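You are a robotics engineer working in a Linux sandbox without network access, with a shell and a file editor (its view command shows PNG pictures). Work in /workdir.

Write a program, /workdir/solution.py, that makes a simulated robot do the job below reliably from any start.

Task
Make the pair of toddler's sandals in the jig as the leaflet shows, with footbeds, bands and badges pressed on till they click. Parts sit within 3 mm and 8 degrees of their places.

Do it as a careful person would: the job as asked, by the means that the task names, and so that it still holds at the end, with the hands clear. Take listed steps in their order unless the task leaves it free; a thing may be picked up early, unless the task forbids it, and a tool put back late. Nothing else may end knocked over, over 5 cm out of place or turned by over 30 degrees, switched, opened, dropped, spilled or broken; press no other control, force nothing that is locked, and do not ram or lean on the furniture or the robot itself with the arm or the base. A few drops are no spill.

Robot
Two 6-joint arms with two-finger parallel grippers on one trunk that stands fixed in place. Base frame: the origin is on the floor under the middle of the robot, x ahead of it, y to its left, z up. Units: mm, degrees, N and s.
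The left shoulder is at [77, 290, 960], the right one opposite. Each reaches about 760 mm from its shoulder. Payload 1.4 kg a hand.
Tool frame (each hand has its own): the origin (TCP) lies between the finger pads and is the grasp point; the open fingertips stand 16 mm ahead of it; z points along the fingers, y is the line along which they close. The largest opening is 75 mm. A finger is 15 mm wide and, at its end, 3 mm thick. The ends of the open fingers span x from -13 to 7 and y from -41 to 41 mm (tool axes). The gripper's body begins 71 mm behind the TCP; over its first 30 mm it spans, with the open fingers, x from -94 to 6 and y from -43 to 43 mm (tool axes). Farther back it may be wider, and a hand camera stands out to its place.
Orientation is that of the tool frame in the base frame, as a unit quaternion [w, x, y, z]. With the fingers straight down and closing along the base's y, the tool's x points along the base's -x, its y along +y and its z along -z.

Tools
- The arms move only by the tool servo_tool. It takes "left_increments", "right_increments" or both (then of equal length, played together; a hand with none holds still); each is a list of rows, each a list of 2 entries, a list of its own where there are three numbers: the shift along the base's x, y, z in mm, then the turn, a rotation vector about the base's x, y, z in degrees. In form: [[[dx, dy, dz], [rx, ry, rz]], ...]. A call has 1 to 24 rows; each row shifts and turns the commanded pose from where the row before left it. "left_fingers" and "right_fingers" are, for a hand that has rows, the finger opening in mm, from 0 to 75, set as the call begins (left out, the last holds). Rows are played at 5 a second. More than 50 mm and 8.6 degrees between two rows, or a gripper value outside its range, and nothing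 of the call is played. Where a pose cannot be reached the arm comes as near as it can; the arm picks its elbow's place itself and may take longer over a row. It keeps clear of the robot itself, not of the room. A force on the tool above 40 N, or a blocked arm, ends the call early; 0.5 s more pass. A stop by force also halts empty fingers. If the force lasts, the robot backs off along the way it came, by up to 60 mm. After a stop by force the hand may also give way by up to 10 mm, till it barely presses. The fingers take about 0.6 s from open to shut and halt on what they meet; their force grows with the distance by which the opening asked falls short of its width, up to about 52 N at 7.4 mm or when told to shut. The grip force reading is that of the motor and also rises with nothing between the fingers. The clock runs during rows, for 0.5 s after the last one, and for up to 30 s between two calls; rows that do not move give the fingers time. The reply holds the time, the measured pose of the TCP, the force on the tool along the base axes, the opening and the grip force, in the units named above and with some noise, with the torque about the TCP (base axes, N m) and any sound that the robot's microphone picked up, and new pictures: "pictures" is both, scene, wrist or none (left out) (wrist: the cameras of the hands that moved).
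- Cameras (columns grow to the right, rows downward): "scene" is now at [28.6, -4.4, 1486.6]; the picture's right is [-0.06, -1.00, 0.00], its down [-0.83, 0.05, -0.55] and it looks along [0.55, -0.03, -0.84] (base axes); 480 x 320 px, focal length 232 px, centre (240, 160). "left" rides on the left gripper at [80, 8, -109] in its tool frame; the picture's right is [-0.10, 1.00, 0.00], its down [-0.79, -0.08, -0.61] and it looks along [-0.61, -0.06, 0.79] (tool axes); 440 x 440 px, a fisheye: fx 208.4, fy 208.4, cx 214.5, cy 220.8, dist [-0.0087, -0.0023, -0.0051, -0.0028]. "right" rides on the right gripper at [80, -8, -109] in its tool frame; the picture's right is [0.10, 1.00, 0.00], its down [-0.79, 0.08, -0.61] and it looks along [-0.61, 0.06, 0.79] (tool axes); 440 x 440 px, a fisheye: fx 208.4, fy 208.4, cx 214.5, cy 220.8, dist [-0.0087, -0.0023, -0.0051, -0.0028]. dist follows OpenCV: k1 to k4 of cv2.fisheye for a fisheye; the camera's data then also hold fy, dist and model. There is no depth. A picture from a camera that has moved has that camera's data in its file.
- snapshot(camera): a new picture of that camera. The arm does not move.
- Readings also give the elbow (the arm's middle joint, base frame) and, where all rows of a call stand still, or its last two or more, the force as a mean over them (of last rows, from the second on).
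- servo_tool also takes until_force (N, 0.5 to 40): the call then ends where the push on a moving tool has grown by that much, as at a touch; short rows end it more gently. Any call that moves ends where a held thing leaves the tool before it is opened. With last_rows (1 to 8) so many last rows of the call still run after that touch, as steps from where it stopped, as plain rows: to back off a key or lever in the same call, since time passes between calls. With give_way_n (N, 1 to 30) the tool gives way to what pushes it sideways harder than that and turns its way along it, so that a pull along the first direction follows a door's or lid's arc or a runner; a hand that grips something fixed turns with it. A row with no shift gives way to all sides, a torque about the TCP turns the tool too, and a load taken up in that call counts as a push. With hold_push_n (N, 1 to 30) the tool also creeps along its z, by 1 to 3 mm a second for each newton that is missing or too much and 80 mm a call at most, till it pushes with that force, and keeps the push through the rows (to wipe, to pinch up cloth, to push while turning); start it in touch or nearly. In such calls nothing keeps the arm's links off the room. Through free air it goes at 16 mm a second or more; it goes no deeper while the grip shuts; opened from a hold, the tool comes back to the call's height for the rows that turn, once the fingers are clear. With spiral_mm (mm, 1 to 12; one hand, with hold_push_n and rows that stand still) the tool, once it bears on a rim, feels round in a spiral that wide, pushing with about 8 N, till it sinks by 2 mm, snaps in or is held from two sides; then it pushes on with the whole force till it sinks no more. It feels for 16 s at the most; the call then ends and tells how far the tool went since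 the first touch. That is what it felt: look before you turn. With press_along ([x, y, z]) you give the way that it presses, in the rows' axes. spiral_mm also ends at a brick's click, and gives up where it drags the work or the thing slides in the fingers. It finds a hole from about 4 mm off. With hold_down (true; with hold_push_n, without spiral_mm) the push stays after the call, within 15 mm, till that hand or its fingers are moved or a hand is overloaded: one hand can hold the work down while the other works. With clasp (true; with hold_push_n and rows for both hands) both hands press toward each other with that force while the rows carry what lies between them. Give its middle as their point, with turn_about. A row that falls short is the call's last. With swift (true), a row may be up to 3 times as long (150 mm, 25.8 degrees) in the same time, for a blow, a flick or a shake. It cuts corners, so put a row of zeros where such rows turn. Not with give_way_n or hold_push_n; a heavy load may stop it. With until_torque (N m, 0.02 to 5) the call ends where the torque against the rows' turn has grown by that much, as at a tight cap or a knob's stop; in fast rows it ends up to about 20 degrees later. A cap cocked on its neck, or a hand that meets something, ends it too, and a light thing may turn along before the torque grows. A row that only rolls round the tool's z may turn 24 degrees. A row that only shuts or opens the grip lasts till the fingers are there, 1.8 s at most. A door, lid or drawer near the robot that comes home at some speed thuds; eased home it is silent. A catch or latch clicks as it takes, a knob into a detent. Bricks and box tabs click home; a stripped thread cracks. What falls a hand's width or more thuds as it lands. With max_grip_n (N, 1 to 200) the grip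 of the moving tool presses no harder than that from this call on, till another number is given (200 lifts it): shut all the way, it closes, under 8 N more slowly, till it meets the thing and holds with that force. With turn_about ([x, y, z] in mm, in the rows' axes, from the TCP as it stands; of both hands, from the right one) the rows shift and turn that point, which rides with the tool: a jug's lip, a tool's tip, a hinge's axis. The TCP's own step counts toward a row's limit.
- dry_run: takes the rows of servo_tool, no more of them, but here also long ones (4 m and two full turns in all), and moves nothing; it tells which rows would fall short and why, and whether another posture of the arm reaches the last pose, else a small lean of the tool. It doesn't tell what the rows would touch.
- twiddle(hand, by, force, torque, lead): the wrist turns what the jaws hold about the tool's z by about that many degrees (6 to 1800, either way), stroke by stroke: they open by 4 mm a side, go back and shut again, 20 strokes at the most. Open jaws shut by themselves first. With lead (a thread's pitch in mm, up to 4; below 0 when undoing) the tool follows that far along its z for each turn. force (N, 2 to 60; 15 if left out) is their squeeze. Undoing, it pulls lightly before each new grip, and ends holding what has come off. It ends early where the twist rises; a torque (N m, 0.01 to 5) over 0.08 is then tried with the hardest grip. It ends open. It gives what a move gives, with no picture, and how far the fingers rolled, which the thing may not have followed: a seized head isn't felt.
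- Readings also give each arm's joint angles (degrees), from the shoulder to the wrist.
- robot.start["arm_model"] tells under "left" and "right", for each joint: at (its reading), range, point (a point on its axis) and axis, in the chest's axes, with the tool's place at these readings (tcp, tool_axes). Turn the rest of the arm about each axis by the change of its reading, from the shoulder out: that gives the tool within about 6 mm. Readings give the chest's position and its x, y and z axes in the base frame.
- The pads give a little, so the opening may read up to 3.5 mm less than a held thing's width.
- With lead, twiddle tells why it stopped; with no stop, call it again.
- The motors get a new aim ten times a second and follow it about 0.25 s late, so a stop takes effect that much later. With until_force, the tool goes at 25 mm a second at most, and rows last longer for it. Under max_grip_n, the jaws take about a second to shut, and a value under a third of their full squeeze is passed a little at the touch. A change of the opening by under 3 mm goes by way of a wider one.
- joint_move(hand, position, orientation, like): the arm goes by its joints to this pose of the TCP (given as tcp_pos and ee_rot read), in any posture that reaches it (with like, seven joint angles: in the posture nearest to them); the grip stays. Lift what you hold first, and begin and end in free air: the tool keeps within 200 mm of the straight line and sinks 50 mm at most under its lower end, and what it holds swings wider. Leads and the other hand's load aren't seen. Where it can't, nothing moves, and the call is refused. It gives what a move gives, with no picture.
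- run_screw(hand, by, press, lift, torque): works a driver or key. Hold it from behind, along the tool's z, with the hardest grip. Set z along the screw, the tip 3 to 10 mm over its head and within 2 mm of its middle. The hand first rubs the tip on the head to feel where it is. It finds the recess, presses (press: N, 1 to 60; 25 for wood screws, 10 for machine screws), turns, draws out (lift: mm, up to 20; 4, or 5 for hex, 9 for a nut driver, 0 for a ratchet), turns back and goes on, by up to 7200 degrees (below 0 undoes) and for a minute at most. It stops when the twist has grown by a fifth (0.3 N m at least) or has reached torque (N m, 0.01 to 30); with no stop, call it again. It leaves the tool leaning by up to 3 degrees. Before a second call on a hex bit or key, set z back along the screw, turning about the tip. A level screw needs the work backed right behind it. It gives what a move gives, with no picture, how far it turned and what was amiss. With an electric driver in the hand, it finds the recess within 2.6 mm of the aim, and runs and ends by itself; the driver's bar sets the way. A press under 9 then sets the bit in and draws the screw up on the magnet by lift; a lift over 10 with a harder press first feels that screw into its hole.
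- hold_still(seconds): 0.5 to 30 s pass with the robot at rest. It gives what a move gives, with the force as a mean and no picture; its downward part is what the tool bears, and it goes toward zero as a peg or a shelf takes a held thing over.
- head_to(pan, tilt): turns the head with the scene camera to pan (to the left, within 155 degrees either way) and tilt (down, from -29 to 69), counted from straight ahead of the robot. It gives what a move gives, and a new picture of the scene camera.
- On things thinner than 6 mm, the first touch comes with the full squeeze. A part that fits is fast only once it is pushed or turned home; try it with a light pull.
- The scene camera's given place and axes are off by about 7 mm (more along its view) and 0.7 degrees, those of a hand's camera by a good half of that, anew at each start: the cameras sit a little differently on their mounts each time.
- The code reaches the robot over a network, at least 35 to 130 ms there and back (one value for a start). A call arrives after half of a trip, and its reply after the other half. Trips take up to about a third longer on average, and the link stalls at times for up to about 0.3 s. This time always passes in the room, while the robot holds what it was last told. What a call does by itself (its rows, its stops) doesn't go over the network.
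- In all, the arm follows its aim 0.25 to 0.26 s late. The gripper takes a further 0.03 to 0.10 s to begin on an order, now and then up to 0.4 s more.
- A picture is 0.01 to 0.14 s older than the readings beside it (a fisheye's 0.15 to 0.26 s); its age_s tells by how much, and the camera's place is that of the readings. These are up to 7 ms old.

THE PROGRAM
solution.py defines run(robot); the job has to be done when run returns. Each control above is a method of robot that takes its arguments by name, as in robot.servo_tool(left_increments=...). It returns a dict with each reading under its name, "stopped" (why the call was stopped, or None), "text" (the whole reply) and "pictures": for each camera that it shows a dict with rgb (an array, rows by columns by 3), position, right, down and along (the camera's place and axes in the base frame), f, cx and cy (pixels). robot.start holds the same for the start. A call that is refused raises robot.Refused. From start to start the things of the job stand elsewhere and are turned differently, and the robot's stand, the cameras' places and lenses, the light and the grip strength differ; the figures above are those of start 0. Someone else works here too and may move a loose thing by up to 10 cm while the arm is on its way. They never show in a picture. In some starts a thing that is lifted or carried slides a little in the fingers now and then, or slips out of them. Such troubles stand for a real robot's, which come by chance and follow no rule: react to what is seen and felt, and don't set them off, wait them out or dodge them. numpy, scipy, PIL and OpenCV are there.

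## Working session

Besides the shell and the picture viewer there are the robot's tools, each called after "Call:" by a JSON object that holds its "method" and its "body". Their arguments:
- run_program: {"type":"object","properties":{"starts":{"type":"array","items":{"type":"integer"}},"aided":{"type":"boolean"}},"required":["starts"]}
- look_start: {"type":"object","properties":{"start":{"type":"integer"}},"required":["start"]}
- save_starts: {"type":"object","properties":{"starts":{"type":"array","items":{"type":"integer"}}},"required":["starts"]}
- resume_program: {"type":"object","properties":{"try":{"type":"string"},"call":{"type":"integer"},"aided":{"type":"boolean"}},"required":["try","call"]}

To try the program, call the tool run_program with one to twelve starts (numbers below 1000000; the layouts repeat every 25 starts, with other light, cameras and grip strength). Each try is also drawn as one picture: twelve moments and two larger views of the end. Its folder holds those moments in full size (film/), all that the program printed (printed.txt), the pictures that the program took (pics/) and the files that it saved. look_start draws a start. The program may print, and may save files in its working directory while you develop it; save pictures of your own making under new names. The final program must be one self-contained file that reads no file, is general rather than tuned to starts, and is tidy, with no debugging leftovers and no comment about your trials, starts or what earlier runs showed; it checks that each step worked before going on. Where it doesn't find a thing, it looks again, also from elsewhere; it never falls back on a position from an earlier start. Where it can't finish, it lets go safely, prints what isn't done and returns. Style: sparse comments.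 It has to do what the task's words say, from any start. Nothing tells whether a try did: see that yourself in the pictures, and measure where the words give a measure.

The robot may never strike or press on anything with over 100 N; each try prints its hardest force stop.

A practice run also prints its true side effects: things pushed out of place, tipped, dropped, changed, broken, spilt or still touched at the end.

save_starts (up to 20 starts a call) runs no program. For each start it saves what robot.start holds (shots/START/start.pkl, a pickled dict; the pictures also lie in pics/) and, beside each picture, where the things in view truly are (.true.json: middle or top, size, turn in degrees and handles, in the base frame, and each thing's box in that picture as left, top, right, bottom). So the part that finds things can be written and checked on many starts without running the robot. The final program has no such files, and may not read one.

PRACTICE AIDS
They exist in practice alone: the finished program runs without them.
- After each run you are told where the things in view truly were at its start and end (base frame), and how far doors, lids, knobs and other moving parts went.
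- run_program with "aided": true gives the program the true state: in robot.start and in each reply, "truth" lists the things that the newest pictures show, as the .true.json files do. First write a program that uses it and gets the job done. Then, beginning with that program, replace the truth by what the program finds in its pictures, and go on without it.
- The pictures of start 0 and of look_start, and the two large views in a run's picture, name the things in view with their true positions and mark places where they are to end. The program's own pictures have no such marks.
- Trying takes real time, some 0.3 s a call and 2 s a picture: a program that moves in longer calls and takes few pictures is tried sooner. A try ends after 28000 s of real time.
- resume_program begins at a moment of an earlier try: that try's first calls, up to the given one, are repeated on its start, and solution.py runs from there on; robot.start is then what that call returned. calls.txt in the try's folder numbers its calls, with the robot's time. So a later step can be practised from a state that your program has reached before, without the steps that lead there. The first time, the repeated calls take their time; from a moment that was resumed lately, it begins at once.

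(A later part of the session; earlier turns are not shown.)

```bash
cd /workdir; cat src/a_geom.py src/b_models.py
```

```text
"""Assemble a pair of toddler's sandals in the jig.

The world frame is fixed to the jig. One Kalman filter holds the errors of both
arms and the poses of all parts; it is fed with model edges found in the hand
cameras' pictures. Lengths are in mm, angles in degrees, poses are 4x4 matrices.
"""
import collections
import copy
import functools
import itertools

import cv2
import numpy as np
from scipy import ndimage
from scipy.spatial import ConvexHull
from scipy.spatial.transform import Rotation

TABLE = 740.0
EYE = np.eye(4)
UP = np.array([0.0, 0.0, 1.0])


class Trouble(Exception):
    """A step did not work; the caller may try again."""


# ---------------------------------------------------------------- geometry

def pose(shift=(0, 0, 0), turn=(0, 0, 0)):
    T = np.eye(4)
    T[:3, :3] = cv2.Rodrigues(np.radians(np.array(turn, float)))[0]
    T[:3, 3] = shift
    return T


def at(x, y, z, yaw=0.0):
    return pose((x, y, z), (0, 0, yaw))


def from_axes(x, y, z, origin=(0, 0, 0)):
    u, _, v = np.linalg.svd(np.array([x, y, z], float).T)
    T = pose(origin)
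    T[:3, :3] = u @ v
    return T


def inv(T):
    M = np.eye(4)
    M[:3, :3] = T[:3, :3].T
    M[:3, 3] = -T[:3, 3] @ T[:3, :3]
    return M


def put(T, points):
    return np.asarray(points) @ T[:3, :3].T + T[:3, 3]


def nudge(T, step):
    """Shift by step[:3] and turn about the own origin by step[3:], in the parent's axes."""
    M = pose(turn=step[3:]) @ T
    M[:3, 3] = T[:3, 3] + step[:3]
    return M


def lifted(T, height):
    return at(0, 0, height) @ T


def gap(A, B):
    """The nudge that takes A to B."""
    turn = Rotation.from_matrix(B[:3, :3] @ A[:3, :3].T).as_rotvec()
    return np.r_[B[:3, 3] - A[:3, 3], np.degrees(turn)]


def size(v):
    return np.sqrt(np.sum(np.square(v), axis=-1))


def unit(v):
    return v / (size(v)[..., None] + 1e-12)


def dot(a, b):
    return np.sum(a * b, axis=-1)


def ramp(x, low, high):
    return np.clip((x - low) / (high - low), 0, 1)


def wrap(angle, period=360):
    return (angle + period / 2) % period - period / 2


def heading(T):
    return np.degrees(np.arctan2(T[1, 0], T[0, 0]))


def dragged(T, handle, centre, gyration, step):
    """Where a thing at T ends when a point of it is pulled a short way: it trails like a cart."""
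    point, lever = put(T, handle), put(T, handle) - put(T, centre)
    turn = np.degrees(np.cross(lever, step)[2] / (dot(lever[:2], lever[:2]) + gyration ** 2))
    return at(*(point + step), turn) @ pose(-point) @ T


def hand_pose(point, yaw, lean, roll=0.0):
    """Fingers down, camera behind; lean tips the fingers forward about their closing axis."""
    return at(*point, yaw) @ pose(turn=(0, -lean, 0)) @ pose(turn=(roll, 0, 0)) @ pose(turn=(0, 180, 0))


# ---------------------------------------------------------------- kinematics

JOINT_RANGE = np.array([[-148, 173], [-88, 118], [2, 175], [-88, 88], [2, 178], [-118, 118]])
LINK_MASS = np.array([1.4, 1.0, 0.45, 0.4, 0.8])
FLIP = pose(turn=(0, 180, 0))


def chain(q, side):
    """Frames of the six joints and of the tool; side is 1 (left) or -1 (right)."""
    links = (((60, 300 * side, 960), (0, 0, -side * q[0])), ((20, 0, 0), (0, q[1], 0)),
             ((0, 0, 264), (0, q[2] - 90, 0)), ((245, 0, 60), (0, q[3] - 90, 0)),
             ((0, 0, -74), (side * (q[4] - 90), 0, 0)), ((0, 0, 0), (0, 0, side * q[5])),
             ((-44, 0, -166.3), (0, 180, 0)))
    return list(itertools.accumulate((pose(*link) for link in links), np.matmul))


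def joints_for(T, side):
    """Joint angles for a tool pose, and the distance from shoulder to wrist (516 at most)."""
    w = put(T, (-44, 0, -166.3)) - (60, 300 * side, 960)
    azimuth = np.arctan2(w[1], w[0])
    M = at(0, 0, 0, -np.degrees(azimuth)) @ T @ FLIP
    tilt, pitch = np.arcsin(np.clip(-M[1, 2], -1, 1)), np.arctan2(M[0, 2], M[2, 2])
    out, up = np.hypot(w[0], w[1]) - 20 + 74 * np.sin(pitch), w[2] + 74 * np.cos(pitch)
    span, fore = np.hypot(out, up), np.hypot(245, 60)
    bend = np.arccos(np.clip((span ** 2 - 264 ** 2 - fore ** 2) / (2 * 264 * fore), -1, 1))
    q2 = np.arctan2(out, up) - np.arctan2(fore * np.sin(bend), 264 + fore * np.cos(bend))
    q3 = bend + np.arctan2(60, 245)
    q = [-side * azimuth, q2, q3, pitch - q2 - q3 + np.pi, side * tilt + np.pi / 2,
         side * np.arctan2(M[1, 0], M[1, 1])]
    return np.degrees(q), span


def joint_axes(frames, side):
    return np.array([sign * T[:3, k] for T, k, sign in zip(frames, (2, 1, 1, 1, 0, 2), (-side, 1, 1, 1, side, side))])


def weight_torques(q, side):
    frames = chain(q, side)
    p, axes = np.array([T[:3, 3] for T in frames]), joint_axes(frames, side)
    centres = np.vstack([(p[1:4] + p[2:5]) / 2, p[4], put(frames[6], (-40, 0, -100))])
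    return np.array([0.0] + [-0.00981 * LINK_MASS[j - 1:] @ np.cross(axes[j], centres[j - 1:] - p[j])[:, 2]
                             for j in range(1, 6)])


# ---------------------------------------------------------------- shapes

CONTOUR, CREASE, MARK = range(3)


def circle(x, y, radius, count=28):
    a = np.arange(count) * 2 * np.pi / count
    return np.c_[x + radius * np.cos(a), y + radius * np.sin(a)]


def box(x, y, length, width):
    return np.array([[-1, -1], [1, -1], [1, 1], [-1, 1]]) * (length / 2, width / 2) + (x, y)


def mirrored(outline, side):
    return outline if side > 0 else (outline * (1, -1))[::-1]


def outward(outline):
    along = unit(np.roll(outline, -1, axis=0) - outline)
    return np.c_[along[:, 1], -along[:, 0]]


def widened(outline, by):
    after = outward(outline)
    before = np.roll(after, 1, axis=0)
    return outline + by * (before + after) / (1 + dot(before, after))[:, None]


def spread(a, b, step):
    count = max(1, round(size(b - a) / step))
    return a + (b - a) * (np.arange(count)[:, None] + 0.5) / count


def edge_samples(a, b, face, other_face, role, step):
    """Rows of point, direction, the normals of the two faces that meet there, role and length."""
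    points = spread(a, b, step)
    rest = np.r_[unit(b - a), face, other_face, role, size(b - a) / len(points)]
    return np.c_[points, np.tile(rest, (len(points), 1))]


def ring_samples(outline, z, face, role, step):
    corners = np.c_[outline, np.full(len(outline), z)]
    return [edge_samples(a, b, face, np.r_[n, 0], role, step)
            for a, b, n in zip(corners, np.roll(corners, -1, axis=0), outward(outline))]


class Prism:
    """Counter-clockwise outlines (holes clockwise) drawn out from low to high along a frame's z."""
    GRID = 4

    def __init__(self, outlines, low, high, frame=EYE):
        self.outlines, self.frame = [np.array(o, float) for o in outlines], frame
        flat = np.vstack(self.outlines)
        self.low, self.high = np.r_[flat.min(axis=0), low], np.r_[flat.max(axis=0), high]
        self.corners = put(frame, [(*p, z) for p in flat for z in (low, high)])
        self.grid = np.zeros(np.int32((self.high - self.low)[1::-1] * self.GRID + 2), np.uint8)
        cv2.fillPoly(self.grid, [np.int32((o - self.low[:2]) * self.GRID * 16) for o in self.outlines], 1, shift=4)

    def samples(self, step, top_only=False):
        rows = []
        for outline in self.outlines:
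            rows += ring_samples(outline, self.high[2], UP, CREASE if top_only else CONTOUR, step)
            if not top_only:
                rows += ring_samples(outline, self.low[2], -UP, CONTOUR, step)
                normals = np.c_[outward(outline), np.zeros(len(outline))]
                rows += [edge_samples(np.r_[p, self.low[2]], np.r_[p, self.high[2]], a, b, CONTOUR, step)
                         for p, a, b in zip(outline, np.roll(normals, 1, axis=0), normals)]
        rows = np.vstack(rows)
        rows[:, :12] = (rows[:, :12].reshape(-1, 4, 3) @ self.frame[:3, :3].T).reshape(-1, 12)
        rows[:, :3] += self.frame[:3, 3]
        return rows

    def blocks(self, T, eye, rays, limit):
        """Which of the stretches eye + rays * (0..limit) pass through the prism of a thing at T."""
        M = inv(T @ self.frame)
        start, rays = put(M, eye), rays @ M[:3, :3].T + 1e-9
        a, b = (self.low - start) / rays, (self.high - start) / rays
        enter = np.maximum(np.minimum(a, b).max(axis=1), 0)
        leave = np.minimum(np.maximum(a, b).min(axis=1), limit)
        hit = enter < leave
        t = np.linspace(enter[hit], leave[hit], 20)[..., None]
        cell = np.int32((start[:2] + t * rays[hit, :2] - self.low[:2]) * self.GRID + 0.5)
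        hit[hit] = self.grid[cell[..., 1], cell[..., 0]].any(axis=0)
        return hit


class Shape:
    """A solid made of prisms. Its origin is at its bottom, and its x points to the toes once assembled."""

    def __init__(self, colour, prisms, period=360, step=1.5, marks=(), top_only=False, floor=0.0):
        self.colour, self.prisms, self.period, self.floor = colour, prisms, period, floor
        self.corners = np.vstack([p.corners for p in prisms])
        low, high = self.corners.min(axis=0), self.corners.max(axis=0)
        self.middle, self.height = (low + high) / 2, high[2]
        self.radius = size(self.corners - self.middle).max()
        self.small = self.radius < 30
        self.planes = np.unique(ConvexHull(self.corners).equations.round(3), axis=0)
        rows = [p.samples(step, top_only) for p in prisms]
        for mark in marks:
            rows += ring_samples(mark[::-1], self.height, UP, MARK, 1.5)
        self.samples = np.vstack(rows)

    def blocks(self, T, eye, rays, limit=np.inf):
        return np.any([p.blocks(T, eye, rays, limit) for p in self.prisms], axis=0)

    def distance(self, T, points):
        """Roughly how far the nearest of the points is from the hull."""
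        return (put(inv(T), points) @ self.planes[:, :3].T + self.planes[:, 3]).max(axis=1).min()

    def twins(self):
        """The turns that leave the shape as it is."""
        return [at(0, 0, 0, yaw) for yaw in range(0, 360, self.period or 15)]


PLATE_HEIGHT, RIM_HEIGHT, SOLE_HEIGHT, BED_HEIGHT, POCKET, TAB = 12.0, 5.7, 18.0, 14.0, 7.0, 11.0
SEAT_X, SEAT_Y = 7.3, 62.1
MODULE_X, SQUEAKER_X, CUSHION_X, LOW_X, HIGH_X = 29.8, -16.1, -62.0, 27.9, -16.1
FOOT = cv2.convexHull(np.float32(np.vstack(
    [circle(-65, 0, 28.05, 48), circle(27.9, 0.2, 38.8, 60), circle(54.6, -10.85, 25.15, 44)])))[:, 0].astype(float)
RIM = np.array([(-93.9, 0), (-91.3, -11.8), (-84.5, -21.3), (-74.8, -27.2), (-9, -39.95), (40.6, -39.85),
                (63.9, -35.1), (73.3, -29.2), (78.8, -21), (80.8, -11.5), (79.2, -1.3), (66.4, 18.2), (57.4, 27.6),
                (46.4, 35.4), (40.2, 37.9), (28.4, 40.1), (-8.6, 40.1), (-74.8, 27.1), (-84.5, 21.2), (-91.3, 11.7)])
POCKETS = [box(MODULE_X, 0, 23.5, 31.4), circle(SQUEAKER_X, 0, 8.65), circle(CUSHION_X, 0, 13.7)]
SLOTS = [box(x, side * y, 21, 4.8) for x, y in ((LOW_X, 30.95), (HIGH_X, 26.5)) for side in (1, -1)]
ACROSS = from_axes((0, 1, 0), (0, 0, 1), (1, 0, 0))
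LENGTHWISE = from_axes((0, 0, 1), (1, 0, 0), (0, 1, 0))


def rounded(outline, height, bevel):
    return [Prism([outline], bevel, height - bevel), Prism([widened(outline, -bevel)], 0, height)]


def foot_shape(colour, height, marks, side):
    return Shape(colour, [Prism([mirrored(FOOT, side)], 0, height)], step=3, marks=marks, top_only=True)


def band_shape(colour, span, height, rise, marks=()):
    def arch(half, top):
        a = np.linspace(0, 1, 12) ** 1.6 * np.pi / 2
        a = np.r_[a / 2, np.pi / 2 - a[-2::-1] / 2][::2]
        quarter = np.c_[half * np.abs(np.cos(a)) ** 0.615, height - rise + (rise - height + top) * np.sin(a) ** 0.615]
        return np.vstack([(half, TAB), quarter, (quarter * (-1, 1))[-2::-1], (-half, TAB)])
    profile = np.vstack([arch(span / 2, height), arch(span / 2 - 6, height - 5.3)[::-1]])
    tabs = [Prism([box(0, side * (span / 2 - 3.5), 20, 4)], 0, TAB) for side in (1, -1)]
    return Shape(colour, [Prism([profile], -14, 14, ACROSS)] + tabs, period=180, marks=marks)


def badge_shape(colour, lobes, notch):
    a = np.arange(6 * lobes) * np.pi / 3 / lobes
    reach = notch + (11 - notch) * np.abs(np.cos(a * lobes / 2)) ** (lobes < 6 and 1.5 or 0.8)
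    outline = np.c_[np.sin(a), -np.cos(a)] * reach[:, None]
    layers = [Prism([outline * scale], low, high) for scale, low, high in ((0.85, 6, 8.5), (1, 8.5, 12.5), (0.8, 12.5, 15))]
    return Shape(colour, layers + [Prism([circle(0, 0, 3.5, 12)], 0, 6)], step=1, floor=11)


def rim_shape(side):
    return Shape('rim', [Prism([mirrored(widened(RIM, 6.25), side), mirrored(RIM, side)[::-1]], 0, RIM_HEIGHT)], step=3)


def gripper_shape(width):
    back = np.array([(0, 17), (2.5, 16), (7, -2), (9.5, -20), (19, -38), (27, -48), (27, -60), (0, -60)])[::-1]
    blade = [(17, -6.5), (0, -20.5), (-27, -45), (-60, -80), (-60, 7), (17, 7)][::-1]
    prisms = [Prism([box(-40, 0, 108, 130)], -200, -48)]
    for side in (1, -1):
        prisms.append(Prism([mirrored((back + (width / 2, 0))[:, ::-1], side)[::-1, ::-1]], 2, 7.5, ACROSS))
        prisms.append(Prism([blade], side * (width / 2 + 1.5) - 1, side * (width / 2 + 1.5) + 1, LENGTHWISE))
    return prisms


def lattice(*spans):
    return np.array(list(itertools.product(*(np.linspace(*span) for span in spans))))


@functools.cache
def hand_points(width):
    """Points on the fingers, the gripper's body, the wrist and the camera, in the tool's frame."""
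    rows = ((16.5, -9, 3), (8, -14, 5), (-2, -23, 7), (-14, -34, 9), (-26, -46, 13), (-38, -60, 19), (-50, -85, 27))
    finger = np.array([(x, width / 2 + y, z) for z, far, thick in rows for x, y in
                       [(x, 0) for x in np.linspace(far, 7, 5)] + [(7, thick), (0, thick), (far, 3)]])
    return np.vstack([finger, finger * (1, -1, 1), lattice((-94, 6, 6), (-45, 45, 5), (-100, -65, 2)),
                      lattice((-80, -8, 3), (-38, 38, 3), (-200, -130, 3)), lattice((66, 96, 3), (-24, 24, 4), (-124, -96, 3)),
                      lattice((20, 50, 3), (-8, 8, 2), (-125, -110, 2))])


PLATE = Shape('wood', [Prism([box(0, 0, 216.7, 239.9)], 0.6, PLATE_HEIGHT - 0.6)], period=180, step=4)
NEXT_JOB = Shape('grey', [Prism([[(-190, -512), (-190, -900), (330, -900), (330, -680), (88, -524)]], 0, 30)], step=50)
HOLDER = Shape('grey', [Prism([box(0, 0, 31, 102)], 0, 16.5)])
LEAFLET = Shape('white', [Prism([[(0, -97), (265, 38), (265, 45), (0, 97)]], -210, 210, LENGTHWISE)], step=50)
MODULE = Shape('green', [Prism([box(0, 0, 21.6, 29.6)], 0.3, 15.7)], period=180, step=1)
SQUEAKER = Shape('yellow', rounded(circle(0, 0, 7.75), 16, 1.2), period=0, step=1)
CUSHION = Shape('red', rounded(circle(0, 0, 12.7, 36), 16, 1.6), period=0, step=1)

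PINCH = np.array([-2.5, 0, 11.5])
TIP = 16.5
TIP_CORNERS = np.array([(-6, 0, 16.5), (4.5, 0, 16.5), (6.8, 0, 15.4)])
# The outline of a finger as its camera sees it, from the pad's far edge round the tip to its back.
FINGER = np.array([(-43.9, 1.98, -27), (-19.7, 0.37, 0), (-5.85, 0.41, 16.43), (4.38, 0.4, 16.27),
                   (6.55, 2.33, 15.31), (4.4, 6.74, -2), (7.34, 9.17, -20), (5.78, 18.71, -38)])
MOUNT = {1: from_axes((-0.0974, 0.9952, 0.0002), (-0.7871, -0.0769, -0.6121), (-0.6091, -0.0598, 0.7908),
                      (80.11, 7.82, -108.79)),
         -1: from_axes((0.097, 0.9953, 0.0001), (-0.7871, 0.0768, -0.612), (-0.6092, 0.0593, 0.7908),
                       (80.07, -7.85, -110.04))}
```

```bash
cd /workdir; cat src/c_vision.py
```

```text
# ---------------------------------------------------------------- pictures

# hue, its half width, least and greatest saturation
COLOURS = {'teal': (150, 13, 0.13, 1), 'green': (106, 22, 0.07, 1), 'blue': (197, 12.5, 0.1, 1),
           'purple': (238, 24, 0.09, 1), 'red': (-36, 16, 0.14, 1), 'orange': (-8, 10, 0.25, 1),
           'yellow': (23, 11, 0.15, 1), 'wood': (3, 14, 0.09, 0.42), 'table': (178, 22, 0.03, 0.22)}


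def sample(image, pixels):
    grid = np.float32(pixels).reshape(-1, pixels.shape[-2], 2)
    values = cv2.remap(image, grid[..., 0], grid[..., 1], cv2.INTER_LINEAR)
    return values.reshape(pixels.shape[:-1] + image.shape[2:])


class View:
    """A picture with its lens, its colours balanced on a known grey."""

    def __init__(self, picture, grey):
        self.focal = np.array([picture['f'], picture.get('fy', picture['f'])])
        self.centre = np.array([picture['cx'], picture['cy']])
        self.dist = picture.get('dist')
        self.T = from_axes(picture['right'], picture['down'], picture['along'], picture['position'])
        self.image = cv2.GaussianBlur(np.float32(picture['rgb'] * grey.mean() / grey), (0, 0), 0.6)
        r, g, b = cv2.GaussianBlur(self.image, (0, 0), 0.6).transpose(2, 0, 1)
        warm, green = (r - b) / (r + g + b + 15), (2 * g - r - b) / (r + g + b + 15) / 1.73
        self.hue, self.saturation = np.degrees(np.arctan2(green, warm)), np.hypot(warm, green)
        self.light = self.image[..., 1]
        self.glare = ramp(cv2.GaussianBlur(np.float32(picture['rgb'][..., 0]), (0, 0), 0.8), 235, 253)
        self.maps = {}
        table = self.light[self.like('table') > 0.9]
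        self.level = np.percentile(table, 65) if len(table) > 2000 else 105.0

    def like(self, colour):
        """How much each pixel looks like a colour, from 0 to 1."""
        if colour not in self.maps:
            if colour == 'white':
                like = ramp(self.image.min(axis=2), min(self.level, 200), min(1.35 * self.level, 232))
                like *= ramp(self.saturation, 0.1, 0.06)
            elif colour == 'rim':
                like = ramp(self.image[..., 0] / self.level, 1.5, 1.0) * ramp(self.saturation, 0.16, 0.09)
            elif colour == 'dark':
                like = ramp(self.image.max(axis=2) / self.level, 1.15, 0.85) * ramp(self.saturation, 0.11, 0.05)
            else:
                hue, width, low, high = COLOURS[colour]
                # Where the red channel clips, a colour is paler and more yellow.
                spill = 6 * self.glare * (colour == 'orange')
                hue, width, low = hue + 7 * self.glare + spill, width + spill, low * (1 - 0.32 * self.glare)
                like = (ramp(np.abs(wrap(self.hue - hue)), width + 3, width - 3) * ramp(self.light, 8, 20)
                        * ramp(self.saturation, 0.75 * low, 1.25 * low) * ramp(self.saturation, 1.1 * high, 0.9 * high))
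            self.maps[colour] = np.float32(like)
        return self.maps[colour]

    def stretch(self, angle):
        return 1 + angle ** 2 * np.polyval(self.dist[::-1], np.minimum(angle, 1.4) ** 2)

    def project(self, points):
        X = put(inv(self.T), points)
        off = size(X[..., :2]) + 1e-9
        angle = np.arctan2(off, X[..., 2])
        return X[..., :2] * (angle * self.stretch(angle) / off)[..., None] * self.focal + self.centre

    def rays(self, pixels):
        m = (np.asarray(pixels, float) - self.centre) / self.focal
        if self.dist is None:
            return unit(np.concatenate([m, np.ones_like(m[..., :1])], axis=-1)) @ self.T[:3, :3].T
        angle = size(m)
        for _ in range(5):
            angle = size(m) / self.stretch(angle)
        X = np.concatenate([unit(m) * np.sin(angle)[..., None], np.cos(angle)[..., None]], axis=-1)
        return X @ self.T[:3, :3].T

    def on_level(self, pixels, z):
        rays = self.rays(pixels)
        return self.T[:3, 3] + rays * ((z - self.T[2, 3]) / np.minimum(rays[..., 2], -1e-3))[..., None]

    def shows(self, pixels, margin=8):
        inside = np.all((pixels > margin) & (pixels < np.array(self.light.shape[::-1]) - 1 - margin), axis=-1)
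        return inside if self.dist is None else inside & (size(pixels - self.centre) < 226 - margin)

    def blobs(self, colour):
        mask = cv2.morphologyEx(np.uint8(self.like(colour) > 0.5), cv2.MORPH_CLOSE, np.ones((3, 3)))
        count, labels, stats, _ = cv2.connectedComponentsWithStats(mask)
        for k in range(1, count):
            if stats[k, cv2.CC_STAT_AREA] >= 12:
                blob = np.uint8(labels == k)
                if colour in ('green', 'red'):
                    cv2.fillConvexPoly(blob, cv2.convexHull(cv2.findNonZero(blob)), 1)
                yield blob > 0 if colour in ('teal', 'orange') else ndimage.binary_fill_holes(blob)

    def normals(self, points, directions, outward_hint):
        pixels = self.project(points)
        along = unit(self.project(points + 0.05 * directions) - pixels)
        normals = np.c_[-along[:, 1], along[:, 0]]
        return pixels, normals * np.sign(dot(normals, self.project(points + 0.05 * outward_hint) - pixels))[:, None]

    def seek_edges(self, pixels, normals, reach, colour, by_shade):
        """Along each normal, the nearest clear step from the colour to another (or from light to dark)."""
        t = np.arange(-reach - 3, reach + 3.01, 0.5)
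        line = pixels[:, None] + normals[:, None] * t[:, None]
        side = np.c_[-normals[:, 1], normals[:, 0]][:, None]
        rgb = sum(sample(self.image, line + k * side) for k in (-1, 0, 1)) / 3
        like, table = (sum(sample(self.like(c), line + k * side) for k in (-1, 0, 1)) / 3 for c in (colour, 'table'))
        step = size(rgb[:, 8:-4] - rgb[:, 4:-8])
        inner, outer = rgb[:, 2:-10, 1], rgb[:, 10:-2, 1]
        shade = ramp((inner - outer) / (inner + 5), 0, 0.16)
        fits = np.where(by_shade[:, None], shade * like[:, 1:-11], like[:, 1:-11] - like[:, 11:-1])
        if colour == 'wood':
            fits *= table[:, 12:]
        elif colour not in ('rim', 'dark'):
            # Shadow and gloss take a face's colour away; there any clear edge will do.
            plain = ramp(step / (np.minimum(inner, outer) + 15), 0.08, 0.16) * (1 - like[:, 11:-1])
            fits = np.maximum(fits, 0.36 * np.where(by_shade[:, None], shade, plain) * (1 - table[:, 1:-11] * table[:, 11:-1]))
        peak = np.zeros(step.shape, bool)
        peak[:, 1:-1] = (step[:, 1:-1] >= step[:, :-2]) & (step[:, 1:-1] > step[:, 2:])
        score = np.where(peak & (fits > 0.3), fits * np.sqrt(step) * np.exp(-0.5 * (t[6:-6] / reach) ** 2), 0)
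        rows, best = np.arange(len(pixels)), np.clip(score.argmax(axis=1), 1, step.shape[1] - 2)
        a, b, c = (step[rows, best + k] for k in (-1, 0, 1))
        return t[6:-6][best] + 0.25 * (a - c) / np.minimum(a - 2 * b + c, -1e-6), score[rows, best] > 0


def hidden(eye, rays, limit, solids):
    mask = np.zeros(len(rays), bool)
    for solid, T in solids:
        mask |= solid.blocks(T, eye, rays, limit)
    return mask


def visible_edges(view, shape, T, solids):
    """Edge samples of a shape at T that the view shows clear of the other solids."""
    eye, rows = put(inv(T), view.T[:3, 3]), shape.samples
    rays = rows[:, :3] - eye
    top, wall = dot(rows[:, 6:9], rays) < 0, dot(rows[:, 9:12], rays) < 0
    wall_pixels = -dot(rows[:, 9:12], rays) * shape.height * view.focal[0] / dot(rays, rays)
    inner = top & ((rows[:, 12] == MARK) | ((rows[:, 12] == CREASE) & (wall_pixels > 4)))
    keep = inner | ((top != wall) & (rows[:, 12] != MARK))
    if shape.small:
        # A top face that is seen edge-on mirrors what lies behind it.
        keep &= (rows[:, 8] < 0.99) | (np.abs(unit(rays)[:, 2]) > 0.22)
    rows, rays, inner = rows[keep], rays[keep], inner[keep]
    out = unit(np.cross(rows[:, 3:6], rays))
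    out *= np.sign(dot(out, rows[:, 9:12] + rows[:, 6:9] * ~inner[:, None]))[:, None]
    R, eye = T[:3, :3].T, view.T[:3, 3]
    points, rays, out, directions = put(T, rows[:, :3]), rays @ R, out @ R, rows[:, 3:6] @ R
    pixel = size(rays) / view.focal[0]
    aside = out * pixel[:, None]
    keep = view.shows(view.project(points)) & (size(rays) < np.where((rows[:, 12] == MARK) | (shape.colour == 'rim'), 230, 520))
    keep &= inner | ~(shape.blocks(T, eye, rays + 1.2 * aside) | shape.blocks(T, eye, rays + 3 * aside))
    for k in (-3, 3):
        keep[keep] = ~hidden(eye, (rays + k * aside)[keep], 0.97, solids)
    length = rows[:, 13] * size(np.cross(directions, unit(rays))) / pixel
    weight = np.minimum(length / 2.5, 1) * np.where(rows[:, 12] == MARK, 0.3, 1)
    return rows[keep, :3], rows[keep, 3:6], out[keep] @ R.T, inner[keep], weight[keep]


def finger_edges(width):
    rows = []
    for a, b in zip(FINGER, FINGER[1:]):
        for side in (1, -1):
            ends = (np.array([a, b]) + (0, width / 2, 0)) * (1, side, 1)
            middle = np.array([0, side * (width / 2 + 5), -22])
            rows += [np.r_[p, unit(ends[1] - ends[0]), unit(p - middle)] for p in spread(*ends, 2.5)]
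    rows = np.array(rows)
    return rows[:, :3], rows[:, 3:6], rows[:, 6:], np.zeros(len(rows), bool), np.ones(len(rows))


def climb(score, start, moves, steps):
    """Pattern search for the highest score."""
    best, p = score(start), start
    for step in steps:
        for move in np.vstack([np.diag(moves), -np.diag(moves)]) * step:
            trial = score(p + move)
            if trial > best:
                best, p = trial, p + move
    return best, p


def overlap(a, b):
    return (a & b).sum() / max((a | b).sum(), 1)


def match_blob(view, blob, shape, attitude, floor, solids):
    """Best overlap of a colour blob with a shape that rests on a level, and the pose that gives it."""
    x, y, w, h = cv2.boundingRect(np.uint8(blob))
    pad, stride = max(w, h) // 2 + 4, max(1, max(w, h) // 26)
    grid = np.mgrid[x - pad:x + w + pad:stride, y - pad:y + h + pad:stride].reshape(2, -1).T
    grid, eye = grid[view.shows(grid, 2)], view.T[:3, 3]
    grid = grid[~hidden(eye, view.rays(grid), np.inf, solids)]
    rays, seen = view.rays(grid), blob[grid[:, 1], grid[:, 0]]
    if seen.sum() < 8:
        return 0.0, EYE
    base = pose(-put(attitude, shape.middle)) @ attitude
    level = floor - put(base, shape.corners)[:, 2].min()
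    period = shape.period if attitude is EYE else 360

    def placed(p):
        return at(p[0], p[1], level, p[2]) @ base

    def centre(mask):
        return view.on_level(grid[mask].mean(axis=0), level)[:2]

    def score(p):
        return overlap(shape.blocks(placed(p), eye, rays), seen)

    guesses = [np.r_[centre(seen), yaw] for yaw in range(0, max(period, 1), 15)]
    for p in guesses * 2:
        mask = shape.blocks(placed(p), eye, rays)
        if mask.any():
            p[:2] += centre(seen) - centre(mask)
    moves = (shape.radius / 80 + 0.2, shape.radius / 80 + 0.2, bool(period))
    best, p = max((climb(score, p, moves, (4, 4, 4, 2, 2, 1, 1)) for p in sorted(guesses, key=score)[-2:]),
                  key=lambda item: item[0])
    return best, placed(p)


# ---------------------------------------------------------------- estimation

class Belief:
    """Mean and covariance of all unknowns."""

    def __init__(self):
        self.x, self.P = np.zeros(0), np.zeros((0, 0))

    def add(self, sigma, mean=0.0):
        cells = np.arange(len(sigma)) + len(self.x)
        self.x, self.P = np.pad(self.x, (0, len(sigma))), np.pad(self.P, (0, len(sigma)))
        self.reset(cells, sigma, mean)
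        return cells

    def reset(self, cells, sigma, mean=0.0):
        self.fade(cells, 0.0, sigma)
        self.x[cells] = mean

    def fade(self, cells, keep, sigma):
        """Let the cells drift towards fresh noise of that size."""
        self.x[cells] *= keep
        self.P[cells] *= keep
        self.P[:, cells] *= keep
        self.loosen(cells, np.multiply(sigma, np.sqrt(1 - keep ** 2)))

    def save(self):
        return self.x.copy(), self.P.copy()

    def restore(self, saved):
        self.x, self.P = saved[0].copy(), saved[1].copy()

    def loosen(self, cells, sigma):
        """Add noise: a sigma for each cell, or rows that are ways in which the cells move together."""
        ways = np.diag(sigma) if np.ndim(sigma) == 1 else sigma
        self.P[np.ix_(cells, cells)] += ways.T @ ways

    def measure(self, function, sigma):
        """Take in that the function of the unknowns is zero."""
        value = function(self.x)
        slope = np.array([function(self.x + 1e-4 * e) - value for e in np.eye(len(self.x))]) / 1e-4
        gain = self.P @ slope / (slope @ self.P @ slope + sigma ** 2)
        self.x, self.P = self.x - gain * value, self.P - np.outer(gain, slope @ self.P)

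    def twists(self, function, cells):
        """Derivative of a pose by the cells, as twists (turn, shift) about the world's origin."""
        back, J = inv(function(self.x)), np.zeros((6, len(self.x)))
        for cell in cells:
            x = self.x.copy()
            x[cell] += 1e-4
            D = function(x) @ back
            J[:, cell] = np.r_[D[2, 1], D[0, 2], D[1, 0], D[:3, 3]] / 1e-4
        return J


class Part:
    """A thing with a pose in the world or, while held, in a hand."""

    def __init__(self, belief, name, shape, T=None):
        self.belief, self.name, self.shape, self.base = belief, name, shape, T
        self.cells = belief.add(np.zeros(6))
        self.holder = self.share = self.extent = None
        self.done = False

    def locate(self, T, sigma, holder=None):
        self.base, self.holder, self.share = T, holder, None
        self.belief.reset(self.cells, sigma)

    def local(self, x=None):
        pivot = PINCH if self.holder else self.base[:3, 3]
        return nudge(pose(pivot), (self.belief.x if x is None else x)[self.cells]) @ pose(-pivot) @ self.base

    def pose(self, x=None):
        return self.holder.tool(x) @ self.local(x) if self.holder else self.local(x)

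    def centre(self):
        return put(self.pose(), self.shape.middle)

    def twists(self):
        return self.belief.twists(self.pose, np.r_[self.cells, self.holder.cells] if self.holder else self.cells)


def edge_terms(view, colour, blur, T, edges, reach):
    """Information about a thing's twist from its edges, and the share of them found in place."""
    points, directions, out, by_shade, weight = edges
    if len(points) < 4:
        return np.zeros((6, 6)), np.zeros(6), None
    points = put(T, points)
    pixels, normals = view.normals(points, directions @ T[:3, :3].T, out @ T[:3, :3].T)
    offset, found = view.seek_edges(pixels, normals, reach, colour, by_shade)
    slope = np.stack([dot(view.project(points + 0.01 * e) - pixels, normals) / 0.01 for e in np.eye(3)], axis=1)
    # The last two unknowns take up how much blur widens outlines and shaded edges.
    A = np.c_[np.cross(points, slope), slope, ~by_shade, by_shade]
    trust = weight * found / (1 + (offset / max(0.6, reach / 4)) ** 2) / (0.3 + 0.08 * reach) ** 2
    trust /= (1 + (size(points - view.T[:3, 3]) / 260) ** 4) * (6 if colour == 'rim' else 1)
    H, b = A.T @ (A * trust[:, None]), A.T @ (trust * offset)
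    share = H[:6, 6:] @ np.linalg.inv(H[6:, 6:] + np.diag([1 / blur ** 2, 10.0]))
    agree = weight @ (found & (np.abs(offset) < 1.3)) / weight.sum() if weight.sum() > 5 else None
    return H[:6, :6] - share @ H[6:, :6], b[:6] - share @ b[6:], agree
```

```bash
cd /workdir; cat src/d_arm.py src/e_parts.py
```

```text
# ---------------------------------------------------------------- arms

STILL = np.zeros(6)
PLAY = 0.165
BODY_PATCH = np.s_[375:425, 190:250]
DETOURS = sorted(itertools.product(range(-200, 81, 10), range(-40, 41, 5)), key=lambda d: np.hypot(d[0], 2.5 * d[1]))
LOCAL_ERROR = (0.9, 0.9, 0.9, 0.2, 0.2, 0.2)


class Arm:
    """One arm: its readings, the model of where its tool truly is, and its moves."""

    def __init__(self, robot, belief, name):
        self.robot, self.belief, self.name = robot, belief, name
        self.side = 1 if name == 'left' else -1
        self.pivot = EYE
        self.rest = hand_pose((270, 290, 1020), 0, 8) if self.side > 0 else hand_pose((230, -510, 1020), -45, 8)
        self.stand = belief.add((15, 15, 15, 1.2, 1.2, 2))
        self.zero = belief.add([2.2] * 6)
        self.sag = belief.add((0, 0.03, 0.03, 0.4, 0.4, 0), (0, 0.04, 0.04, 0.7, 0.7, 0))
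        self.slack = belief.add([0.03], PLAY)
        self.local = belief.add(LOCAL_ERROR)
        self.mount = belief.add((3.1, 1.6, 3.7, 0.3, 0.3, 0.3))
        self.cells = np.r_[self.stand, self.zero, self.sag, self.slack, self.local]
        self.reading = self.held = self.holding = self.grasp = None
        self.trail, self.clicks = 0.0, 0
        self.grey = 3 * robot.start['pictures'][name]['rgb'][BODY_PATCH].mean(axis=(0, 1))
        self.read(robot.start)

    def read(self, reply):
        w, x, y, z = reply[self.name + '_ee_rot']
        T = pose(reply[self.name + '_tcp_pos'], np.degrees(Rotation.from_quat([x, y, z, w]).as_rotvec()))
        q = joints_for(T, self.side)[0]
        if self.reading is not None:
            moved = gap(self.reading, T)
            self.belief.fade(self.local, np.exp(-size(moved[:3]) / 300 - size(moved[3:]) / 60 - 0.01), LOCAL_ERROR)
            # The first joint has play: the link trails its motor.
            self.trail = np.clip(self.trail - (q[0] - self.q[0]) / PLAY, -1, 1)
        self.reply, self.reading, self.q = reply, T, q
        self.load = weight_torques(q, self.side)
        self.force = np.array(reply[self.name + '_force'])
        self.width = reply[self.name + '_width']

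    def listen(self, reply):
        """Count the catches that are heard to take, less those that come undone."""
        sounds = str(reply.get('heard'))
        self.clicks += sounds.count('snap') + sounds.count('click') - sounds.count('pop')

    def world(self, x):
        return nudge(self.pivot, x[self.stand]) @ inv(self.pivot)

    def tool(self, x=None):
        x = self.belief.x if x is None else x
        q = self.q + x[self.zero] + x[self.sag] * self.load
        q[:1] += x[self.slack] * self.trail
        return nudge(self.world(x) @ chain(q, self.side)[-1], x[self.local])

    def tips(self, x=None):
        """The height of the fingertips."""
        return put(self.tool(x), TIP_CORNERS)[:, 2].min()

    def camera(self, x=None):
        x = self.belief.x if x is None else x
        return self.tool(x) @ nudge(MOUNT[self.side], x[self.mount])

    def bearing(self, point):
        return np.degrees(np.arctan2(point[1] - 300 * self.side, point[0] - 60))

    def posed(self, q):
        other = copy.copy(self)
        other.q, other.load = q, weight_torques(q, self.side)
        return other

    def joints(self, T):
        """The joint readings at which the tool truly is at T, and the span of the arm there."""
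        x = self.belief.x
        q, span = joints_for(inv(self.world(x)) @ T, self.side)
        return q - x[self.zero] - x[self.sag] * weight_torques(q, self.side), span

    def follows(self, P, margin=2.0):
        """Whether a command is within the joints' ranges and clear of the robot's own platform."""
        q, span = joints_for(P, self.side)
        if span > 514 - margin or np.any((q < JOINT_RANGE[:, 0] + margin) | (q > JOINT_RANGE[:, 1] - margin)):
            return False
        x, y, z = put(P, hand_points(75)).T
        return not np.any((x < 166 + margin) & (np.abs(y) < 450) & (z < 858) | (np.hypot(x - 60, np.abs(y) - 300) < 82))

    def reaches(self, T, margin=4.0):
        return joints_for(T, self.side)[1] < 545 and self.follows(self.command(T), margin)

    def doubt(self, T):
        """How much a picture taken at T would tell about the arm's errors."""
        J = self.belief.twists(self.posed(self.joints(T)[0]).camera, np.r_[self.stand, self.zero, self.sag, self.mount])
        J = np.vstack([J[:3] * 280, J[3:] + np.cross(J[:3].T, T[:3, 3]).T])
        return np.linalg.slogdet(np.eye(6) + J @ self.belief.P @ J.T)[1]

    def command(self, T):
        """The pose that the readings show while the tool truly is at T."""
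        q = joints_for(T, self.side)[0]
        return chain(q, self.side)[-1] @ inv(self.posed(q).tool()) @ T

    def play(self, rows, width=None, **options):
        """Play rows of shifts and turns; returns why the robot stopped them, or None."""
        if width is not None:
            options[self.name + '_fingers'] = float(np.clip(width, 0, 75))
        for k in range(0, len(rows), 24):
            options[self.name + '_increments'] = [[row[:3].tolist(), row[3:].tolist()] for row in rows[k:k + 24]]
            try:
                reply = self.robot.servo_tool(**options)
            except self.robot.Refused as refusal:
                raise Trouble(f'the {self.name} arm refused a move: {refusal}') from None
            self.read(reply)
            self.listen(reply)
            if reply['stopped'] or 'out of reach' in reply['text']:
                return reply['stopped'] or 'out of reach'
        return None

    def shift(self, step, pace=25.0, rest=2, **options):
        step = np.r_[step, np.zeros(6 - len(step))]
        count = int(max(size(step[:3]) / pace, size(step[3:]) / 7)) + 1
        return self.play([step / count] * count + [STILL] * rest, **options)

    def step_to(self, T):
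        """The change of the command that brings the tool to T, play and the command's lead included."""
        now, goal = self.joints(self.tool())[0], self.joints(T)[0]
        if abs(goal[0] - now[0]) > 0.03:
            goal[0] += self.belief.x[self.slack][0] * (self.trail + np.sign(goal[0] - now[0]))
        return gap(chain(now, self.side)[-1], chain(goal, self.side)[-1])

    def move(self, T, **options):
        return self.shift(self.step_to(T), **options)

    def settle(self, T, within, point=(0, 0, 0)):
        """Creep until a point that rides on the tool is where it would be with the tool at T.

        The joints stick and slip, so each small step lands a little differently.
        """
        for k in range(10):
            miss = put(T, point) - put(self.tool(), point)
            if max(size(miss[:2]), abs(miss[2]) / 2, size(gap(self.tool(), T)[3:]) / 1.3) < within * (1 + k / 10):
                return
            if size(miss) > 25 or self.shift(self.step_to(T) * (0.75 if size(miss) < 3 else 1)):
                raise Trouble(f'the {self.name} arm met something')

    def eased(self, T, rise, clear):
        """A pose near T at its safe height, leaned or drawn in or out till the arm can have it."""
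        outward = unit(np.r_[T[:2, 3] - (60, 300 * self.side), 0])
        for shift, lean in DETOURS:
            P = nudge(T, np.r_[outward * shift, np.cross(outward, UP) * lean])
            P = lifted(P, rise(P))
            if self.reaches(P, 3) and clear(P):
                return P
        return lifted(T, rise(T))

    def travel(self, T, rise, clear, **options):
        """Up to the safe height, across in joint space, and down to T."""
        last = self.joints(T)[0]
        count = int(max(np.abs(last - self.q).max() / 3, size(gap(self.tool(), T)[:3]) / 10)) + 1
        joints = np.linspace(self.q, last, count + 1)
        way = [self.eased(self.posed(q).tool(), rise, clear) for q in joints]
        heights = np.array([P[2, 3] for P in way])
        safe = ndimage.maximum_filter1d(heights, 5)
        safe[[0, -1]] = np.maximum(safe[[0, -1]], (self.tool()[2, 3], T[2, 3]))
        way = [lifted(P, more) for P, more in zip(way, safe - heights)]
        path = [self.reading] + [self.command(P) for P in way + [T]]
        steps = np.array([gap(A, B) for A, B in zip(path, path[1:])])
        # The first joint slows down before it stops, or its link would be thrown across the play.
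        turn = np.r_[0, np.abs(np.diff(joints[:, 0])) / (0.5 + 0.4 * np.abs(joints[1:, 0] - last[0])), 0]
        time = np.r_[0, np.cumsum(np.max([size(steps[:, :3]) / (20 if self.held else 40), size(steps[:, 3:]) / 8, turn], axis=0))]
        places = np.interp(np.linspace(0, time[-1], int(time[-1]) + 2), time, np.arange(len(path)))
        path = [nudge(path[k], steps[k] * (place - k)) for place in places for k in [min(int(place), len(steps) - 1)]]
        stopped = self.play([gap(A, B) for A, B in zip(path, path[1:])] + [STILL] * 2, **options)
        if stopped or size(gap(self.tool(), T)[:3]) > 30:
            raise Trouble(f'the {self.name} arm did not get to its goal: {stopped or "it was held back"}')

    def feel_down(self, depth, stray=np.inf):
        """Sink slowly by at most that depth; returns whether the tool met something.

        The joints' friction can stop a move as well, so only a second stop at one height counts.
        """
        start, last, clicks = self.reading[:3, 3], np.inf, self.clicks
        for force in (6, 9, 9, 10, 11, 12):
            if not self.shift((0, 0, start[2] - depth - self.reading[2, 3]), pace=1.5, rest=0, until_force=force):
                return False
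            if last - self.reading[2, 3] < 1.2 or self.clicks > clicks or size(self.reading[:2, 3] - start[:2]) > stray:
                break
            last = self.reading[2, 3]
        return True

    def push(self, force, rows=(STILL,) * 3, **options):
        """Keep pushing down with that force while the rows are played."""
        self.play(rows, hold_push_n=force, press_along=[0, 0, -1], **options)

    def unload(self):
        for _ in range(5):
            if self.force[2] > 5:
                self.shift((0, 0, (self.force[2] - 2) / 2))

    def snapshot(self):
        reply = self.robot.snapshot(camera=self.name)
        self.listen(reply)
        picture = reply['pictures'][self.name]
        self.grey += picture['rgb'][BODY_PATCH].mean(axis=(0, 1))
        view = View(picture, self.grey)
        view.T = self.camera()
        return view

    def solids(self):
        T = self.tool()
        return [(prism, T) for prism in gripper_shape(self.width)]


def track(arm, view, parts, others=(), reaches=(6, 4, 3, 2, 2), fingers=False):
    """Fit the parts' edges to the view, update the belief and note the share found of each part."""
    belief = arm.belief
    prior, P = belief.x.copy(), belief.P
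    camera = belief.twists(arm.camera, np.r_[arm.cells, arm.mount])
    items = [(part.shape.colour, 1.5 if part.shape.small else 0.25, part.pose, part.twists() - camera) for part in parts]
    if fingers:
        items.append(('dark', 0.2, arm.tool, belief.twists(arm.tool, arm.cells) - camera))
    gripper = gripper_shape(arm.width)
    for k, reach in enumerate(reaches):
        view.T = arm.camera()
        if k % 2 == 0:
            solids = {p: (p.shape, p.pose()) for p in (*parts, *others) if p.shape is not PLATE}
            hand = [(prism, arm.tool()) for prism in gripper]
            edges = [visible_edges(view, part.shape, part.pose(), hand + [s for p, s in solids.items() if p is not part])
                     for part in parts] + [finger_edges(arm.width)] * fingers
        H, b, shares = np.zeros_like(P), np.zeros_like(prior), []
        for (colour, blur, where, J), found in zip(items, edges):
            info, pull, share = edge_terms(view, colour, blur, where(), found, reach)
            H += J.T @ info @ J
            b += J.T @ pull
            shares.append(share)
        after = np.linalg.solve(np.eye(len(P)) + P @ H, P)
        belief.x = prior + after @ (b + H @ (belief.x - prior))
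    belief.P = (after + after.T) / 2
    view.T = arm.camera()
    for part, share, found in zip(parts, shares, edges):
        part.share, part.extent = share, found[-1].sum()


# ---------------------------------------------------------------- the parts list

LEANS = (12, 20, 4, 28, -5, 34, 40, 45, -14, 49, -24, 55, -33, 61, 67)
Grip = collections.namedtuple('Grip', 'x y yaw width tips final skew', defaults=[True, 0])


class Grasp:
    """A grip with the fingers at one lean.

    T is the tool's pose in the piece's frame, and squared is that once the pads have turned a skewed piece.
    """

    def __init__(self, grip, lean):
        self.width, self.tips, self.final, self.lean = grip.width, grip.tips, grip.final, lean
        T = hand_pose((grip.x, grip.y, 0), grip.yaw, lean) @ pose(-PINCH)
        self.squared = lifted(T, grip.tips - put(T, TIP_CORNERS)[:, 2].min())
        self.T = at(grip.x, grip.y, 0, grip.skew) @ at(-grip.x, -grip.y, 0) @ self.squared
        self.opening, self.excess = min(grip.width + 18 + abs(grip.skew), 75), 3 + abs(grip.skew) / 2
        self.cost = abs(lean - 14) / 30 + max(-lean, 0) / 12 + abs(grip.skew) / 5


class Piece(Part):
    """A part of the sandals: where it belongs on its support, and how it is handled.

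    entry is how far above its seat it first meets the support. A grip that is not final only
    serves to move it about the bench. pads are points on its top to press on. hooks are rounds
    (x, y, radius) whose edge a fingertip can draw it by; those of no radius are pockets.
    """

    def __init__(self, belief, name, shape, support, seat, entry, grips, pads=((0, 0),), hooks=(), clicks=False):
        super().__init__(belief, name, shape)
        self.support, self.seat, self.entry, self.clicks = support, seat, entry, clicks
        self.grasps = [Grasp(grip, lean) for lean in LEANS for grip in grips]
        self.pads, self.hooks = [(x, y, shape.height) for x, y in pads], hooks
        self.side = 1 if name.startswith('left') else -1
        self.last_seen = self.ground = None
        self.covered = self.swapped = False

    def goal(self):
        return self.support.pose() @ self.seat

    def stack(self):
        """The piece and all that it will rest on."""
        return [self] + (self.support.stack() if isinstance(self.support, Piece) else [self.support])

    def lose(self):
        self.last_seen = self.centre()
        self.base = self.holder = None


def across(shape, yaw, tips):
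    """The grip on the middle of a small shape."""
    reach = put(at(0, 0, 0, -yaw), shape.corners)[:, 1]
    return Grip(*put(at(0, 0, 0, yaw), (0, (reach.max() + reach.min()) / 2, 0))[:2], yaw, np.ptp(reach), tips)


def parts_list(belief, jig):
    """The pieces in the leaflet's order."""
    steps = [[] for _ in range(6)]
    for side, word, low, high, badge in ((1, 'left', 'orange', 'teal', ('star', 'yellow', 5, 6.5)),
                                         (-1, 'right', 'teal', 'orange', ('flower', 'purple', 6, 8.3))):
        def add(step, name, *details, **options):
            steps[step].append(Piece(belief, f'{word} {name}', *details, **options))
            return steps[step][-1]

        def waist(tips):
            return [Grip(-30, 0, yaw, 64.5, tips) for yaw in (0, 180)]

        pads = [(6, 0), (52, -20 * side), (-83, 0)]
        sole = add(0, 'sole', foot_shape('white', SOLE_HEIGHT, POCKETS, side), jig,
                   at(SEAT_X, side * SEAT_Y, PLATE_HEIGHT), RIM_HEIGHT, waist(8.5), pads, [(MODULE_X, 0, 0), (CUSHION_X, 0, 0)])
        for name, shape, x, yaws in (('light module', MODULE, MODULE_X, (0, 90)), ('squeaker', SQUEAKER, SQUEAKER_X, (0,)),
                                     ('heel cushion', CUSHION, CUSHION_X, (0,))):
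            add(1, name, shape, sole, at(x, 0, SOLE_HEIGHT - POCKET), POCKET,
                [across(shape, yaw, POCKET + 1) for yaw in yaws], hooks=[(0, 0, size(shape.corners[:, :2]).max())])
        bed = add(2, 'footbed', foot_shape('blue', BED_HEIGHT, SLOTS, side), sole, at(0, 0, SOLE_HEIGHT), 9,
                  waist(3), pads, [(-65, 0, 28), (-15, 0, 34), (28, 0, 39), (55, -11 * side, 25)], clicks=True)
        for step, name, shape, x, span, tips in (
                (3, 'low band', band_shape(low, 69, 46, 29.4), LOW_X, 69, 16),
                (4, 'high band', band_shape(high, 60, 58, 37.7, [circle(0, 0, 4, 16)]), HIGH_X, 60, 23)):
            band = add(step, name, shape, bed, at(x, 0, BED_HEIGHT - TAB), TAB,
                       [Grip(0, 0, 0, span, tips), Grip(0, 8 - span / 2, 90, 28, shape.height - 22, False)]
                       + [Grip(0, -6, 90, 28, shape.height - 15, False, skew) for skew in (0, -24, 24)], clicks=True)
        shape = badge_shape(*badge[1:])
        add(5, f'{badge[0]} badge', shape, band, at(0, 0, band.shape.height - 6), 6,
            [across(shape, yaw, 7.5) for yaw in range(0, 360, 36 if badge[2] == 5 else 60)], clicks=True)
    return [piece for step in steps for piece in step]
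```

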